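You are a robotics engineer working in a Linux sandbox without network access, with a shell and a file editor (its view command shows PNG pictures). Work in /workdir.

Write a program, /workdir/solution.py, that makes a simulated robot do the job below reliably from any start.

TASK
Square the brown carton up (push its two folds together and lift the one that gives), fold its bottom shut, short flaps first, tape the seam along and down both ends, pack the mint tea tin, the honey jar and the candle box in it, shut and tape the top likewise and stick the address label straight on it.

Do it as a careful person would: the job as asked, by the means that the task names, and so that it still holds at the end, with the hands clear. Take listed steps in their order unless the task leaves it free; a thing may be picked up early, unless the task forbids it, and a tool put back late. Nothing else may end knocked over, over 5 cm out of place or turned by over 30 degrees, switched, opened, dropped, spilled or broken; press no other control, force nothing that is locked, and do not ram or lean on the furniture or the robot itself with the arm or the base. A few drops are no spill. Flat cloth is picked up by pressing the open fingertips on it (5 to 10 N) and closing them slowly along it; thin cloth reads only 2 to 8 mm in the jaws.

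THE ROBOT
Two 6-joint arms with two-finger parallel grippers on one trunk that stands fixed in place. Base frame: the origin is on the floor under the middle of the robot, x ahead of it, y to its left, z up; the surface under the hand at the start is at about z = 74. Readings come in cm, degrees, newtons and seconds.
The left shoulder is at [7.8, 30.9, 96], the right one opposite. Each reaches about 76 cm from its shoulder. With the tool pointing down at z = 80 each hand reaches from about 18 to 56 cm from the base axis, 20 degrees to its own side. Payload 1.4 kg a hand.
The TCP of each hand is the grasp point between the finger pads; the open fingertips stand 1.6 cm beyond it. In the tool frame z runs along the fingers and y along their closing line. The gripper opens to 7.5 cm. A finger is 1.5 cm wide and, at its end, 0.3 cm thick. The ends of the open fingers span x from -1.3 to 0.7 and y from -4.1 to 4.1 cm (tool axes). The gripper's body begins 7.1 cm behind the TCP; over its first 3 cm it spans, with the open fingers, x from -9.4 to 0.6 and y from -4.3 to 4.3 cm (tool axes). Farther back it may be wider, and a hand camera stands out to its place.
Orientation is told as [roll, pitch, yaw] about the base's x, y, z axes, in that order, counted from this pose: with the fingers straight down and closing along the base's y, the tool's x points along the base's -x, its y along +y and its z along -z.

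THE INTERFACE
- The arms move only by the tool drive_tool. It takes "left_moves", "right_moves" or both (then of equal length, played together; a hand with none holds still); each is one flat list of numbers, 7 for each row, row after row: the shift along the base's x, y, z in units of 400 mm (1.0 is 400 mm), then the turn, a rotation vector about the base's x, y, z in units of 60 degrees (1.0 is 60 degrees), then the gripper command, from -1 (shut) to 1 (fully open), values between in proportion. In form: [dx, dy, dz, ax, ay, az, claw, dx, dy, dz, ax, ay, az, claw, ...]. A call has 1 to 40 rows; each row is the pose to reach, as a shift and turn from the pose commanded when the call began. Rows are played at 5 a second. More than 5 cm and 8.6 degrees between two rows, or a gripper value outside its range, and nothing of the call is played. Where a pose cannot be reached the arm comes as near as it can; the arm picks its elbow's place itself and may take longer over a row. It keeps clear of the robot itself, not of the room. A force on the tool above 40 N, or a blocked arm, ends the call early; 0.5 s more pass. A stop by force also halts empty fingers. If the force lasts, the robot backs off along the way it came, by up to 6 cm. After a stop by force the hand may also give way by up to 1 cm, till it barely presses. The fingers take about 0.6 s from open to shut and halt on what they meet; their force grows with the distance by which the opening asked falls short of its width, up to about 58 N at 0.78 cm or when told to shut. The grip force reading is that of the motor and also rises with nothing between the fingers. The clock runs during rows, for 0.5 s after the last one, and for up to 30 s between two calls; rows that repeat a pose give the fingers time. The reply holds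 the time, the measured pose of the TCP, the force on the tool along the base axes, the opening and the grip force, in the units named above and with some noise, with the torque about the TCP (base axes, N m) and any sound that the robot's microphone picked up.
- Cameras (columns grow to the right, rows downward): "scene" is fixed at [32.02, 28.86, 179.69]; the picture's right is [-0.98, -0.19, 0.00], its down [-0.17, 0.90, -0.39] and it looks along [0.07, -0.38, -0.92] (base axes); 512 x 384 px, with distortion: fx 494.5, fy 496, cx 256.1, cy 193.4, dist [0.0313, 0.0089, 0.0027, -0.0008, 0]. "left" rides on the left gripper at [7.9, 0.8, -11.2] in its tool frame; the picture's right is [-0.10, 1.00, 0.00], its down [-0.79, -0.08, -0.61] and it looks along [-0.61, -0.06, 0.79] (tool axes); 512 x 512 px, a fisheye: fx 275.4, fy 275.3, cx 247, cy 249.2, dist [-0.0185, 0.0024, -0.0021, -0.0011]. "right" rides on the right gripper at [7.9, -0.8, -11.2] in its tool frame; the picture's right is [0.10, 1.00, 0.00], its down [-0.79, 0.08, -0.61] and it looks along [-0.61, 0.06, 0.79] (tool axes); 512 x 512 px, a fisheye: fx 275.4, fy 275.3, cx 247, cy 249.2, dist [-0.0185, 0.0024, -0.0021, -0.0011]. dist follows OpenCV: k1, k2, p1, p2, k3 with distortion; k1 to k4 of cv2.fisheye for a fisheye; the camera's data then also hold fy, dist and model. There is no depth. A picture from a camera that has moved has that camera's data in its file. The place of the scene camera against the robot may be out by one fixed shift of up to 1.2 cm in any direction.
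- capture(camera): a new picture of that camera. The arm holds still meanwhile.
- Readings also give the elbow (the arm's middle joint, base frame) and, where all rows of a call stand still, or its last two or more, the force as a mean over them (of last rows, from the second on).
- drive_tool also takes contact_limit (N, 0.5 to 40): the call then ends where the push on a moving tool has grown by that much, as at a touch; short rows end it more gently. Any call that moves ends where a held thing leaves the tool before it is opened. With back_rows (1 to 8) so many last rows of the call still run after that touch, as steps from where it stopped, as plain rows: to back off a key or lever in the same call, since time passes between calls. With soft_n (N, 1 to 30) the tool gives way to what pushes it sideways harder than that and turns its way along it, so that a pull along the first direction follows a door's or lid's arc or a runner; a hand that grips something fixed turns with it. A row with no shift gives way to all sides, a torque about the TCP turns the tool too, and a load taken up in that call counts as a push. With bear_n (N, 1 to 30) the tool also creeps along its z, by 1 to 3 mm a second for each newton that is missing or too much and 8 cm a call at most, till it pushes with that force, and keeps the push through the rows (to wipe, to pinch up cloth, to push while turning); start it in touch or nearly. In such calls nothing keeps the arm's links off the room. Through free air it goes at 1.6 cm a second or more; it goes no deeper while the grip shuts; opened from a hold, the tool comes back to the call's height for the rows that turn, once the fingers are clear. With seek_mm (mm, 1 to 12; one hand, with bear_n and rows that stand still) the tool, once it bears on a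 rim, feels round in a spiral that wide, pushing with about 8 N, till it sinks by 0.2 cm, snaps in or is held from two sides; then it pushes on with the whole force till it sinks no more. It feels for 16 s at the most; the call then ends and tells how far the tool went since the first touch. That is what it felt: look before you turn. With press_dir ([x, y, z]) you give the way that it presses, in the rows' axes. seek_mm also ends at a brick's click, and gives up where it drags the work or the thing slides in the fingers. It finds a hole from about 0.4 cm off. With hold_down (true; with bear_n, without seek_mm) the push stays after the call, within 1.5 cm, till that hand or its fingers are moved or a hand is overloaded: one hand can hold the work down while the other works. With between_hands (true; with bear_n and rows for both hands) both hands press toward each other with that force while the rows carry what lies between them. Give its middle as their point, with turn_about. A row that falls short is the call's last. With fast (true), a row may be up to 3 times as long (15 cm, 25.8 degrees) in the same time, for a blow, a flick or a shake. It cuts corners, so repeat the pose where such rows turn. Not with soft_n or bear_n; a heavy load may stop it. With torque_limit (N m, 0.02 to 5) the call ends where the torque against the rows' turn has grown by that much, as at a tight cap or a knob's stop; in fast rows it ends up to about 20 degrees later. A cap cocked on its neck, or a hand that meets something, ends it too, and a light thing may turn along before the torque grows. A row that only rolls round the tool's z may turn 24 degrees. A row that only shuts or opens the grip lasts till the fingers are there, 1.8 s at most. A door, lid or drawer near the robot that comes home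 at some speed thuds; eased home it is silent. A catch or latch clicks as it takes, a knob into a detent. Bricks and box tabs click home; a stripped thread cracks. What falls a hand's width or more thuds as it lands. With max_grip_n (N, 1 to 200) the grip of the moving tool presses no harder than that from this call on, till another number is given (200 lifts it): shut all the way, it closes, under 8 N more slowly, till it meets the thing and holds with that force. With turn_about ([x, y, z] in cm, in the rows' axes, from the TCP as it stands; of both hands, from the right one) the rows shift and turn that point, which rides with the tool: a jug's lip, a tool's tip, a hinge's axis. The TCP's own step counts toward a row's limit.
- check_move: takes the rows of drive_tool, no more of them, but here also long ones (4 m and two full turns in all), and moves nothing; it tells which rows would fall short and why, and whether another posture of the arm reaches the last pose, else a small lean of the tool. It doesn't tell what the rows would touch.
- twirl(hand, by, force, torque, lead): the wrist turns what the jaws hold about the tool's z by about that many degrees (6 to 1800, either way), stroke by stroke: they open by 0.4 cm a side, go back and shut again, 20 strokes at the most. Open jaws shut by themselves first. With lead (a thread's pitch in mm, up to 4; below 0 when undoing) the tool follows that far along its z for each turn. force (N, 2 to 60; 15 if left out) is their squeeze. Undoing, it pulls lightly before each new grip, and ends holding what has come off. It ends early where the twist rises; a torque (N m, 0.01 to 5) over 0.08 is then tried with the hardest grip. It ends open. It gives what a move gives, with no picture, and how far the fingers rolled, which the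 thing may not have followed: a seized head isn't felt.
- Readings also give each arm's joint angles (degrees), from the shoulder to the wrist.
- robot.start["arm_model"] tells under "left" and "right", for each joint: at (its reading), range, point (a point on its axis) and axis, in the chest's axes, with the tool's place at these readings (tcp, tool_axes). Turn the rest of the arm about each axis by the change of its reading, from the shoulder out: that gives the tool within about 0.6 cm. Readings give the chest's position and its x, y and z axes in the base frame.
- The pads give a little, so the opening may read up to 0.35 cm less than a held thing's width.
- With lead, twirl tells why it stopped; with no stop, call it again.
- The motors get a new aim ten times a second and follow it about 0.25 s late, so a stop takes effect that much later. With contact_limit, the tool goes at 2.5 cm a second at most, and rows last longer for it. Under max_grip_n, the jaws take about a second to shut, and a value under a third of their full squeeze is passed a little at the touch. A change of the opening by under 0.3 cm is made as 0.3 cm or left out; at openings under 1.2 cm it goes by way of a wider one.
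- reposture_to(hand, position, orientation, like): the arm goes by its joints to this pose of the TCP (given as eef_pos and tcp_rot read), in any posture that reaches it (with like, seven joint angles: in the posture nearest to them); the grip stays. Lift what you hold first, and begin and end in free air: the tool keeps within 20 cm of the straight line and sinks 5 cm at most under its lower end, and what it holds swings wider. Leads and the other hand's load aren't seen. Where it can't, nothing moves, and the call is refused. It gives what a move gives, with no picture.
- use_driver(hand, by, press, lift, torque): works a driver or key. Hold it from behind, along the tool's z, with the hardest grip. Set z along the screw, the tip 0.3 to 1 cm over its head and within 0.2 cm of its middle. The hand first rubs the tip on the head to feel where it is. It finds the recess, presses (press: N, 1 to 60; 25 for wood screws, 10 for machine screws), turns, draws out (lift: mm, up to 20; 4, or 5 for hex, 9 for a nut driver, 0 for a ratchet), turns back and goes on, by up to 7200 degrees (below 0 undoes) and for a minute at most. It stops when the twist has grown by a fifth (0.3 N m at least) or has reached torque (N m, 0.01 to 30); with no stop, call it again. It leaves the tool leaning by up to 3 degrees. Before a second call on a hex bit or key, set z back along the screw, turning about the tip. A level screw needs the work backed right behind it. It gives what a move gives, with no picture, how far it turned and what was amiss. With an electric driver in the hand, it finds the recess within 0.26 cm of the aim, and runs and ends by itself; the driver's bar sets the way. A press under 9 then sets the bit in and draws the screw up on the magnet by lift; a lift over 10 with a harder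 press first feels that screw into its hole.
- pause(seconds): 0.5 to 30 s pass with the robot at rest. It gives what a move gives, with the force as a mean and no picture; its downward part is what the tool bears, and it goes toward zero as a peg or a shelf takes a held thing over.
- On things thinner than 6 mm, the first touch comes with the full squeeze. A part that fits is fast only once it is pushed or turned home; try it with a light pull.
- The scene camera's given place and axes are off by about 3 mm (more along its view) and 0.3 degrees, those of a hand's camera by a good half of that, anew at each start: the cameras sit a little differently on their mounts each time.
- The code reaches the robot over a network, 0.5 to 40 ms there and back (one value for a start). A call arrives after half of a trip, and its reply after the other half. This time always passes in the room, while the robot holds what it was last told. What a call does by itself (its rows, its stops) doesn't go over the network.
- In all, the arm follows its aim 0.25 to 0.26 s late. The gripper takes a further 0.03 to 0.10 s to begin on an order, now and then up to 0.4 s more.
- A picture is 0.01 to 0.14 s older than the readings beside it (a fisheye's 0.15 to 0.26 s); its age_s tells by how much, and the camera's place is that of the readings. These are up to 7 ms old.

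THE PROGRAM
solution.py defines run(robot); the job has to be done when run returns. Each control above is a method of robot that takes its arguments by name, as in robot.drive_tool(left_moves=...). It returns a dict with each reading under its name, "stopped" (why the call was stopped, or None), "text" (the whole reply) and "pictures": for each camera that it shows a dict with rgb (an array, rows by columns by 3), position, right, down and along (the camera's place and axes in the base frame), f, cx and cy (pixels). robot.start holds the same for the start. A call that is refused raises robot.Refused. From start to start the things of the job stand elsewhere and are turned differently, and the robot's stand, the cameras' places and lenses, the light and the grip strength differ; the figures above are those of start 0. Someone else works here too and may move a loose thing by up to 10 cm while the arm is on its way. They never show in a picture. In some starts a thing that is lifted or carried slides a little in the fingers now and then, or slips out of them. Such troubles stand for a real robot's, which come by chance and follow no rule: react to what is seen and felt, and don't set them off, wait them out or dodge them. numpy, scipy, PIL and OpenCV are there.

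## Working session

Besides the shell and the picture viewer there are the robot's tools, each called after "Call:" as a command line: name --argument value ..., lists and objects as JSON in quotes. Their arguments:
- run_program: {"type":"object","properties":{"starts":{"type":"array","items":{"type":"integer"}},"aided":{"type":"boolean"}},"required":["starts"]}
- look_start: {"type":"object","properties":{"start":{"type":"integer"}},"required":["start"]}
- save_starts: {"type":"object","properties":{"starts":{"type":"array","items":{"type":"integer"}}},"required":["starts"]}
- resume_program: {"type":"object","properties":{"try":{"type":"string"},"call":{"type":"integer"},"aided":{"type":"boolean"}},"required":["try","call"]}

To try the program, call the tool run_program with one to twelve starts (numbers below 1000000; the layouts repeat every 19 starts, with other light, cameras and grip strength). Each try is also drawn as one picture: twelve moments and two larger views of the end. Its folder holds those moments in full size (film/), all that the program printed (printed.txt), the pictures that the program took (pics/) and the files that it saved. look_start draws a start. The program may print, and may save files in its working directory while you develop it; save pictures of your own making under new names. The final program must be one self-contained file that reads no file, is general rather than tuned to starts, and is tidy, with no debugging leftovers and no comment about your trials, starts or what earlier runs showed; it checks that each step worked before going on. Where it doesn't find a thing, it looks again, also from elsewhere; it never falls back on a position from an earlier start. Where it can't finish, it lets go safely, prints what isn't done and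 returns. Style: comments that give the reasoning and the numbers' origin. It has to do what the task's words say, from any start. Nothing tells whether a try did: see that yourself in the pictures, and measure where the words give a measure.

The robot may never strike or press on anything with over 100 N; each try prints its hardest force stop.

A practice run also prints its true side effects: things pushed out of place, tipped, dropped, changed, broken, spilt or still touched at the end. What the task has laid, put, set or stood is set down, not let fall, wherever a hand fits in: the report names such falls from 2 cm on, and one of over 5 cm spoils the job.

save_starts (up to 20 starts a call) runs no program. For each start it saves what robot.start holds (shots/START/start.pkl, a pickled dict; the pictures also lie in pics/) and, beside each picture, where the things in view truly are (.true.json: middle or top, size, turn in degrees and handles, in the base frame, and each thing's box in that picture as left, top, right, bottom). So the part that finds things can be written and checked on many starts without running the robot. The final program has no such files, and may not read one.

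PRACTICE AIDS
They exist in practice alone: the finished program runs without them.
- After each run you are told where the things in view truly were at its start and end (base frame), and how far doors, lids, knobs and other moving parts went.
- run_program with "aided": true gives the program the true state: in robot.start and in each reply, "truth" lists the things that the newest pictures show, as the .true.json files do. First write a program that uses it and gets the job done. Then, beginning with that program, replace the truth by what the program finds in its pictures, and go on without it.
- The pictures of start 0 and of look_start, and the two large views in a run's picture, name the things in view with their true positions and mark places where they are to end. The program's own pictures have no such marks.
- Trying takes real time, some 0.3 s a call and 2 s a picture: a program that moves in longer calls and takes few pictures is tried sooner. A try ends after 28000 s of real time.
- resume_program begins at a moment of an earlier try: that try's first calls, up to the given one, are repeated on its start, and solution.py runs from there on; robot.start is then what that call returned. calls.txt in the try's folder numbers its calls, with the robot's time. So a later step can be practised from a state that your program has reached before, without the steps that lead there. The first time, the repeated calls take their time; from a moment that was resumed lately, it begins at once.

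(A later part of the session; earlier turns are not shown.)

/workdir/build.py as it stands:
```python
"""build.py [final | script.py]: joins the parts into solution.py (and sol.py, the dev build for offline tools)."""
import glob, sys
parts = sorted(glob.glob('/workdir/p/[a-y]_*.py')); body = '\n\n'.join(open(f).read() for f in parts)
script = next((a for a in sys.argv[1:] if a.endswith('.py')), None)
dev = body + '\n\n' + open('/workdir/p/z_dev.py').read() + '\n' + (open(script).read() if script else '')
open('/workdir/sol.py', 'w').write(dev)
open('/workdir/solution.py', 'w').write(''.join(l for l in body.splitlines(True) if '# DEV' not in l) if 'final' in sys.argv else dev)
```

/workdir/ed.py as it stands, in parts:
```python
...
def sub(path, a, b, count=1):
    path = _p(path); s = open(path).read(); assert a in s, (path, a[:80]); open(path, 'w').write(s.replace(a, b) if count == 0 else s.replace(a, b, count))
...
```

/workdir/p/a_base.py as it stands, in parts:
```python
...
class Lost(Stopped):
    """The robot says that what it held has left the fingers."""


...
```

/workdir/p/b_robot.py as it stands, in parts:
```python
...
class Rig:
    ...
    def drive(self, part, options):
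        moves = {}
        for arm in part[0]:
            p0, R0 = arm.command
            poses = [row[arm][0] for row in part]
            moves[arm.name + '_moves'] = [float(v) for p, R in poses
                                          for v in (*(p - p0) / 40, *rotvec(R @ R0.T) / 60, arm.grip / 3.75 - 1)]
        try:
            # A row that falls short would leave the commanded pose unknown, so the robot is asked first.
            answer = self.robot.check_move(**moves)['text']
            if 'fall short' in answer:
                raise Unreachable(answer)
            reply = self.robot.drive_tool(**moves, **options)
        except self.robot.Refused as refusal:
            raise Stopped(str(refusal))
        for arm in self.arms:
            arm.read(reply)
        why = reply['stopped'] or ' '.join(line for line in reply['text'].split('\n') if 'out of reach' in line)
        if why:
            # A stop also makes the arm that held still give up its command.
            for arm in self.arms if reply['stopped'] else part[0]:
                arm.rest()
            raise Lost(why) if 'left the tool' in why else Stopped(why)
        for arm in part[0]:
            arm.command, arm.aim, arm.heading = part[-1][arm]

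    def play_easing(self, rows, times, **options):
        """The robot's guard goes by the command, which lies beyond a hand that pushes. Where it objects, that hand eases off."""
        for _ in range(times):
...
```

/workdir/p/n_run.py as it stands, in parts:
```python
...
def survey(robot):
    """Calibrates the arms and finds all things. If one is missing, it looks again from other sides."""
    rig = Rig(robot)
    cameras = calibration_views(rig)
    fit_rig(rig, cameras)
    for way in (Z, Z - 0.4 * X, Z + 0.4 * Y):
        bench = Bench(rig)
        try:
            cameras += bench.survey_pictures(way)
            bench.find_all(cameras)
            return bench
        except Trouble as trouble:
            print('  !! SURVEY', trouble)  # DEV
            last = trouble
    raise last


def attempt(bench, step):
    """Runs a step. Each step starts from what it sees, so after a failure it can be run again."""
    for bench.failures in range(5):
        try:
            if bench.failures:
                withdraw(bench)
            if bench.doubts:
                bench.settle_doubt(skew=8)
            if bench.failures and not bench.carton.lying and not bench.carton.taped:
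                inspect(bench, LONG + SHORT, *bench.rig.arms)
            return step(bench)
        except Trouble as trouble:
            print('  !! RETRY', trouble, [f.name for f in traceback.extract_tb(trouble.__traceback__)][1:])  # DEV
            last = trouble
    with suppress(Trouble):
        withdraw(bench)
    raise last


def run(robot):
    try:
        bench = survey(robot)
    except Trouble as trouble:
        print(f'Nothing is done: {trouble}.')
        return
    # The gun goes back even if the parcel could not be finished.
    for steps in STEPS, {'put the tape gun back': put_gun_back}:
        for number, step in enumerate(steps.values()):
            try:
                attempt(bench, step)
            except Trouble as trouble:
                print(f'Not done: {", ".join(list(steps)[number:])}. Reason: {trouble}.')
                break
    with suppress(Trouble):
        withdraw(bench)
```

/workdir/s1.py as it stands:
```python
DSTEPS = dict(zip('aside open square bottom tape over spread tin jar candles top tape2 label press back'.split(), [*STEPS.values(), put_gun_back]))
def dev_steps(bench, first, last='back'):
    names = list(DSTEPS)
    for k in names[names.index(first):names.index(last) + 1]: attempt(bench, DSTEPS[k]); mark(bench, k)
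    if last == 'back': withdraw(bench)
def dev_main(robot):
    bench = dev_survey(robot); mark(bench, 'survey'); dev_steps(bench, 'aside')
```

```bash
cd /workdir && cat > /tmp/e.py <<'E'
from ed import *
sub('b_robot.py', '''            arm.command, arm.aim, arm.heading = part[-1][arm]
''', '''            arm.command, arm.aim, arm.heading = part[-1][arm]
        if any(arm.cargo and arm.gap < 1 for arm in part[0]):
            raise Lost('what the hand carried has slipped out')
''')
sub('a_base.py', '"""The robot says that what it held has left the fingers."""', '"""What a hand held has left its fingers."""')
sub('n_run.py', 'def attempt(bench, step):', 'def attempt(bench, name, step):')
sub('n_run.py', '''[1:])  # DEV
            last = trouble
''', '''[1:])  # DEV
            print(f'An attempt to {name} failed: {trouble}.')
            last = trouble
''')
sub('n_run.py', '''            print('  !! SURVEY', trouble)  # DEV
''', '''            print(f'An attempt to find all things failed: {trouble}.')
''')
sub('n_run.py', '''        for number, step in enumerate(steps.values()):
            try:
                attempt(bench, step)''', '''        for number, (name, step) in enumerate(steps.items()):
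            try:
                attempt(bench, name, step)''')
E
python3 /tmp/e.py; sed -i 's/attempt(bench, DSTEPS\[k\])/attempt(bench, k, DSTEPS[k])/' s1.py; cat p/e_things.py; sed -n 136,203p p/c_plan.py; python3 build.py s1.py && (python3 t2.py 7 > /tmp/d1.txt 2>&1 & python3 t2.py 2 > /tmp/d2.txt 2>&1; wait); cat /tmp/d1.txt /tmp/d2.txt
```

```text
# ---------------------------------------------------------------- what the things look like

# Colours as brightness, log(red/green) and log(green/blue), each against the table's, as the pictures show them.
TINTS = {'red': (-0.35, 0.72, -0.13), 'crimson': (-0.35, 0.58, -0.33), 'orange': (-0.2, 0.2, 0.48), 'gold': (0.05, -0.08, 0.33),
         'green': (-0.85, -0.5, 0), 'white': (0.45, -0.21, -0.28), 'black': (-0.5, -0.22, -0.31), 'honey': (-0.1, 0.2, 0.9)}
TINT_SPREAD = vec(0.45, 0.14, 0.18)


def rectangle(u, v, z, length, width, step=2.5):
    """Points along a level rectangle and its direction there, as an array of (point, direction)."""
    corners = vec(u, v, z) + vec((-1, -1, 0), (1, -1, 0), (1, 1, 0), (-1, 1, 0)) * vec(length, width, 0) / 2
    marks = []
    for a, b in zip(corners, np.roll(corners, -1, 0)):
        count = max(1, round(norm(b - a) / step))
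        marks += [(a + (b - a) * t, unit(b - a)) for t in (np.arange(count) + 0.5) / count]
    return np.array(marks)


def ring(u, v, z, radius, count=14):
    turns = rz(np.arange(count) * 360 / count)
    return np.stack([vec(u, v, z) + turns[..., 0] * radius, turns[..., 1]], 1)


def posts(length, width, *heights):
    return np.array([(point, Z) for point in grid([-length / 2, length / 2], [-width / 2, width / 2], heights)])


def point_of(x, y, z):
    return np.stack(np.broadcast_arrays(x, y, z), -1)


@dataclass
class Thing:
    """A rigid thing, in its own frame: u along it, v across it and the height above the table.

    Its place may be given by arrays, for as many places at once.
    """
    name: str
    solids: list       # boxes that fill it
    marks: list        # its sharp edges, as (point, direction)
    spots: dict        # colour: points that show this colour from most sides
    x: float = 0
    y: float = 0
    yaw: float = 0
    z: float = TABLE
    tip: float = 0     # 90 if it has toppled over toward u

    @property
    def R(self):
        return rz(self.yaw) @ ry(self.tip)

    @property
    def middle(self):
        return self.solids[0][0]

    def at(self, u=0.0, v=0.0, z=0.0):
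        return point_of(self.x, self.y, self.z) + self.R @ vec(u, v, z)

    def placed(self, points):
        return self.at()[..., None, :] + points @ np.swapaxes(self.R, -1, -2)

    def boxes(self):
        return [(self.at(*centre), self.R @ R, half) for centre, R, half in self.solids]

    def edges(self, pick=slice(None)):
        marks = np.vstack(self.marks)[pick]
        return self.placed(marks[:, 0]), marks[:, 1] @ np.swapaxes(self.R, -1, -2)


# All sizes are measured in the pictures. The goods stand on the tray's floor, 0.6 cm above the table.
TIN = Thing('mint tea tin', [box((0, 0, 4), (5, 5, 6.8))],
            [rectangle(0, 0, 7.35, 4.9, 4.9, 1.3), rectangle(0, 0, 6.2, 5, 5), rectangle(0, 0, 0.6, 4.8, 4.8), posts(4.8, 4.8, 2, 3.5, 5)],
            {'green': grid([-1.9, 1.9], [-1.9, 1.9], [1.3, 5.3]), 'gold': grid([-1.5, 1.5], [-1.5, 1.5], [7.3])})
JAR = Thing('honey jar', [box((0, 0, 3.8), (4.5, 4.5, 6.4), rz(turn)) for turn in (0, 45)],
            [ring(0, 0, 7, 2.35), ring(0, 0, 5.8, 2.45), ring(0, 0, 0.6, 2.45)],
            {'gold': ring(0, 0, 7, 1.7, 8)[:, 0], 'orange': ring(0, 0, 5, 2.3, 6)[:, 0]})
# A jar that has toppled shows its sides as lines, and the honey at both ends of its paper band.
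HONEY = grid([-1.5], [-1.7, 0, 1.7], [1.1, 3, 5, 5.4])
LYING_JAR = replace(JAR, marks=[ring(0, 0, 7, 2.3), ring(0, 0, 5.9, 2.3), ring(0, 0, 0.7, 2.2), posts(0, 5.1, 1.6, 2.4, 3.2, 4, 4.8)],
                    spots={'gold': grid([-1.5], [-1.5, 0, 1.5], [6.6]), 'orange': HONEY, 'honey': HONEY})
CANDLES = Thing('candle box', [box((0, 0, 3.1), (9, 4.6, 5))],
                [rectangle(0, 0, 5.6, 9, 4.6, 1.5), rectangle(0, 0, 0.6, 9, 4.6), posts(9, 4.6, 1.8, 3.1, 4.4)],
                {'crimson': grid([-3.7, -1.2, 1.2, 3.7], [-1.6, 1.6], [1.5, 5])})
TRAY = Thing('tray', [box((0, 0, 0.7), (22, 14, 1.4))], [rectangle(0, 0, 0.8, 21.3, 13.4, 1.5)], {})
# The label lies on its feeder and stands 2.4 cm out over its near end.
LABEL = Thing('label', [box((2.6, 0, 3.7), (11.8, 12, 7.4)), box((0, 0, 7.3), (11.4, 7.6, 0.3))], [rectangle(0, 0, 7.5, 11.4, 7.6, 1)],
              {'white': grid([-5.2, -1.5, 2, 5.2], [-3.3, 3.3], [7.5]), 'black': grid([0, 3.5, 7.2], [-4.9, 4.9], [4, 7.3])})
STUCK_LABEL = Thing('label on the carton', [], [rectangle(0, 0, 0, 11.4, 7.6, 1)], {'white': LABEL.spots['white'] * (1, 1, 0)})
# The tape gun lies on its side: handle, roll and roller.
GUN = Thing('tape gun', [box((-9.1, -1.65, 2.9), (12.4, 2.4, 3.2)), box((11, -3.2, 2.9), (8.5, 4, 5.6), rz(-35))]
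            + [box((3.65, 1.05, 2.9), (10, 4.3, 5), rz(turn)) for turn in (0, 45, 90, 135)],
            [rectangle(-9.1, -1.65, 4.25, 12.2, 2, 1.5), rectangle(-9.1, -1.65, 1.5, 12.2, 2, 1.5), ring(3.65, 1.05, 5.4, 5.3, 20),
             ring(3.65, 1.05, 5.4, 3.7), ring(3.65, 1.05, 0.6, 5.3), ring(13.9, -4.8, 5.7, 1.05, 8)],
            {'red': np.vstack([grid([-14, -11, -8, -5], [-1.65], [2.2, 3.8]), ring(3.65, 1.05, 5.4, 2.3, 4)[:, 0]]),
             'orange': ring(3.65, 1.05, 5, 4.6, 8)[:, 0]})
# The leaflet leans back on its stand; its place is the middle of its foot.
LEAFLET = Thing('leaflet', [box(ry(30.6) @ Z * 15.2, (1, 42, 30.6), ry(30.6))], [rectangle(-15.4, 0, 0, 30, 41.9) @ ry(120.6).T], {})

# The carton between the middle planes of its board.
LENGTH, WIDTH, HEIGHT, FLAP, BOARD = 22.05, 15.3, 9.6, 7.6, 0.35
FLAT = 3.5             # the angle between its walls as it lies flat
SHORT, LONG = ('left', 'right'), ('near', 'far')
# Points on its panels' edges: the panel, how far along each of its two sides, and which side the edge runs along.
# The hinges are left to the walls, and the corners to the long walls.
CARTON_MARKS = np.array([(panel, s, t, 1) for panel in range(12) for t in (1, -1)[:1 + (panel < 4)]
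                         for s in np.linspace(-0.85, 0.85, 5 if panel % 4 < 2 else 7)]
                        + [(panel, s, t, 2) for panel in range(2, 12) for s in (1, -1) for t in (-0.6, 0, 0.6)])


@dataclass
class Carton:
    """u runs to its right end, v to its far wall and w to the end that is up. Lying, that end faces the robot.

    Its place and angles may be given by arrays, for as many cartons at once.
    """
    x: float
    y: float
    yaw: float
    skew: float = 90       # the angle between its walls
    left: float = 0        # the flaps at the end that is up: 0 in line with their walls and 90 shut
    right: float = 0
    near: float = 0
    far: float = 0
    under: float = 0       # all flaps at the other end
    lying: float = 0       # 1 on its near wall, 0 on its end, and between these while it is turned
    taped: bool = False    # whether the end that is up is taped shut
    contents: tuple = ()   # boxes that fill what is packed, in its own frame
    name = 'carton'
    spots = {}

    @property
    def R(self):
        return rz(self.yaw) @ rx(90 * self.lying)

    def at(self, u=0.0, v=0.0, w=0.0):
        on_wall, on_end = 0.2 + WIDTH / 2 * sin(self.skew), HEIGHT / 2 + max(0.2, FLAP * cos(self.under))
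        z = on_wall * sin(90 * self.lying) + on_end * cos(90 * self.lying)
        return point_of(self.x, self.y, TABLE + z) + self.R @ vec(u, v, w)

    def slid(self, u):
        return replace(self, x=self.x + u * cos(self.yaw), y=self.y + u * sin(self.yaw))

    def wall(self, name):
        """The middle of a wall, half its length as a vector, and its inward normal."""
        R = self.R
        along, across = R[..., 0] * LENGTH / 2, apply(R, rz(self.skew)[..., 0]) * WIDTH / 2
        side = -1 if name in ('left', 'near') else 1
        if name in SHORT:
            return self.at() + side * along, across, side * unit(np.cross(R[..., 2], across))
        return self.at() + side * across, along, -side * R[..., 1]

    def flap(self, name, angle, end=1):
        """The middle of a flap's hinge, the flap's direction from there, and the direction in which it folds."""
        middle, _, inward = self.wall(name)
        up, angle = end * self.R[..., 2], np.asarray(angle)[..., None]
        # The short flaps fold in under the long ones, so their hinges lie a board's thickness lower.
        hinge = middle + up * (HEIGHT / 2 - 0.4 * (name in SHORT))
        return hinge, up * cos(angle) + inward * sin(angle), inward * cos(angle) - up * sin(angle)

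    def panels(self):
        """The walls, the upper flaps and the other flaps, each as its middle and half of each of its sides."""
        walls, flaps = [], {1: [], -1: []}
        for name in SHORT + LONG:
            middle, along, _ = self.wall(name)
            walls += [middle, along, self.R[..., 2] * (HEIGHT / 2 - 0.4 * (name in SHORT))]
            for end, angle in ((1, getattr(self, name)), (-1, self.under)):
                hinge, out, _ = self.flap(name, angle, end)
                flaps[end] += [hinge + out * FLAP / 2, along - unit(along) * 0.2, out * FLAP / 2]
        vectors = np.stack(np.broadcast_arrays(*walls, *flaps[1], *flaps[-1]), -2)
        return vectors.reshape(*vectors.shape[:-2], 12, 3, 3)

    def boxes(self):
        board = [(middle, np.column_stack([unit(a), unit(b), unit(np.cross(a, b))]), vec(norm(a), norm(b), BOARD / 2))
                 for middle, a, b in self.panels()]
        return board + [(self.at(*centre), self.R @ R, half) for centre, R, half in self.contents]

    def edges(self, pick=slice(None)):
        panel, s, t, way = CARTON_MARKS[pick].T
        panels, panel = self.panels(), panel.astype(int)
        points = panels[..., panel, 0, :] + s[:, None] * panels[..., panel, 1, :] + t[:, None] * panels[..., panel, 2, :]
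        return points, unit(panels)[..., panel, way.astype(int), :]


def boxes_of(things):
    return [solid for thing in things for solid in thing.boxes()]
def thread(arm, stages, gap=0, stiff=1.0, keep=400):
    """Picks one pose of each stage (positions, rotations, costs, space) so that all fit and the joints move little.

    Returns the poses and their total cost.
    """
    layers = []
    for positions, rotations, costs, space in stages:
        positions = np.broadcast_to(positions, (len(rotations), 3))
        q, margin = arm.solve(positions, rotations)
        costs = costs + 0 * margin
        ok = np.flatnonzero(margin >= 1)
        if not len(ok):
            raise Trouble(f'the {arm.name} arm cannot reach {positions[0].round()}')
        # Clearance is dear, so it is reckoned for a random share of the candidates when there are very many.
        ok = ok[np.argsort(strain(margin[ok]) + costs[ok] + RANDOM.uniform(0, 2, len(ok)))[:4 * keep]]
        cost = strain(margin[ok], clearance(arm, q[ok], gap, space)) + costs[ok]
        best = np.argsort(cost)[:keep]
        ok, cost, back = ok[best], cost[best], None
        if layers:
            q0, cost0 = layers[-1][2:4]
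            ways = cost0 + stiff * (dot(q[ok], q[ok])[:, None] + dot(q0, q0) - 2 * q[ok] @ q0.T) / 900
            back, cost = ways.argmin(1), cost + ways.min(1)
        layers.append((positions[ok], rotations[ok], q[ok], cost, back))
    k = layers[-1][3].argmin()
    total, poses = layers[-1][3][k], []
    for positions, rotations, _, _, back in layers[::-1]:
        poses.append((positions[k], rotations[k]))
        k = None if back is None else back[k]
    return poses[::-1], total


def blend(keys, rotations):
    """A function that interpolates the rotations given at these values of its argument."""
    if len(keys) == 1:
        return lambda key: rotations[0]
    order = np.argsort(keys)
    slerp = Slerp(vec(*keys)[order], Rotation.from_matrix(np.array(rotations)[order]))
    return lambda key: slerp(np.clip(key, min(keys), max(keys))).as_matrix()


def plan_tips(rig, paths, keys, space_at, choices=None, pressing=(), stiff=3.0):
    """Chooses how the hands stand while their fingertips follow {arm: function of a key}.

    choices: {arm: function of a key that gives the rotations to choose from}. pressing: the arms that press down at the end.
    Returns {arm: function from a key to a pose}.
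    """
    chosen = {}
    for arm in list(paths) * len(paths):      # two hands take turns, each making way for the other
        other, stages = rig.other(arm), []
        for i, key in enumerate(keys):
            point, space = paths[arm](key), space_at(arm, key)
            if other in chosen:
                space = space.beside(other, other.solve(*chosen[other][i])[0], 0)
            elif other in paths:
                way = unit(unit((paths[other](key) - point) * (1, 1, 0)) + 0.7 * other.side * Y)
                space = space.plus([box((paths[other](key) + point) / 2 + 19 * way, (40, 60, 60), frame(Z, way))])
            else:
                space = space.beside(other)
            rotations = choices[arm](key) if choices else ROTATIONS
            stages.append((point - rotations @ TIP, rotations, digging(rotations) / 3 * (arm in pressing and key == keys[-1]), space))
        chosen[arm], _ = thread(arm, stages, 0, stiff)
        print('  tips', arm.name, 'cost %.0f' % _, [np.round(R[:, 2], 2).tolist() for _, R in (chosen[arm][0], chosen[arm][-1])])  # DEV

    def poses(arm):
        rotation = blend(keys, [R for _, R in chosen[arm]])
        return lambda key: tip_at(paths[arm](key), rotation(key))

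    return {arm: poses(arm) for arm in paths}
7 66s  @36,-32,-86(4) @23,-64,26(12) asid| @36,-32,-85(5) 18/9 open| @38,-23,-58(18) 38 13 4 14 3 squa| @38,-23,-57(18) @38,-23,-57(18) 8 3/2 bott| @38,-23,-57(18) 0 1 tape| @38,-23,-57(18) 0 @34,-15,-50(7) 4 over| @34,-15,-50(7) 1/6 spre| @34,-15,-50(7) @36,-22,-56(0) 2 2 1 1 2 tin| @34,-15,-51(7) @36,-22,-56(0) 9 4 8 3 3 jar| @34,-15,-50(7) @36,-22,-56(0) 16 293 17 298 14 cand| @34,-15,-50(7) @36,-22,-56(0) 4/5 top| @37,-23,-61(13) 22 0 0 13 tape| 2031 labe| 0 pres| back|
2 66s  @39,-25,-91(2) @44,-60,30(4) asid| @39,-25,-92(2) 14/16 open| @38,-20,-53(9) 12 11 1 11 1 squa| @38,-21,-54(9) @38,-21,-53(9) 6 3/2 bott| @38,-20,-54(9) 0 0 tape| @38,-21,-54(9) 0 @36,-13,-55(0) 2 over| @36,-13,-55(0) 1/1 spre| @36,-13,-55(0) @37,-22,-56(0) 27 1 24 1 1 tin| @36,-13,-55(0) @37,-22,-55(0) 9 3 9 3 3 jar| @36,-13,-55(0) @37,-22,-56(0) 17 43 15 44 16 cand| @36,-13,-54(0) @37,-21,-55(0) 3/7 top| @38,-19,-57(4) 4 0 0 4 tape| 2075 labe| 0 pres| back|
```

```bash
cd /workdir && python3 build.py final && python3 lint.py && cp solution.py final_145.py; df -h /workdir | tail -1; du -sh runs
```

```text
unused globals []
2842 lines 142274 bytes; >120: 127 >140: 0 >150: 0 139
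[(2802, "print(f'An attempt to find all things failed: {trouble}.')"), (2819, "print(f'An attempt to {name} failed: {trouble}.')"), (2830, "print(f'Nothing is done: {trouble}.')"), (2838, 'print(f\'Not done: {", ".join(list(steps)[number:])}. Reason:')]
/dev/vda        252G  9.5G   72G  12% /
7.2G	runs
```

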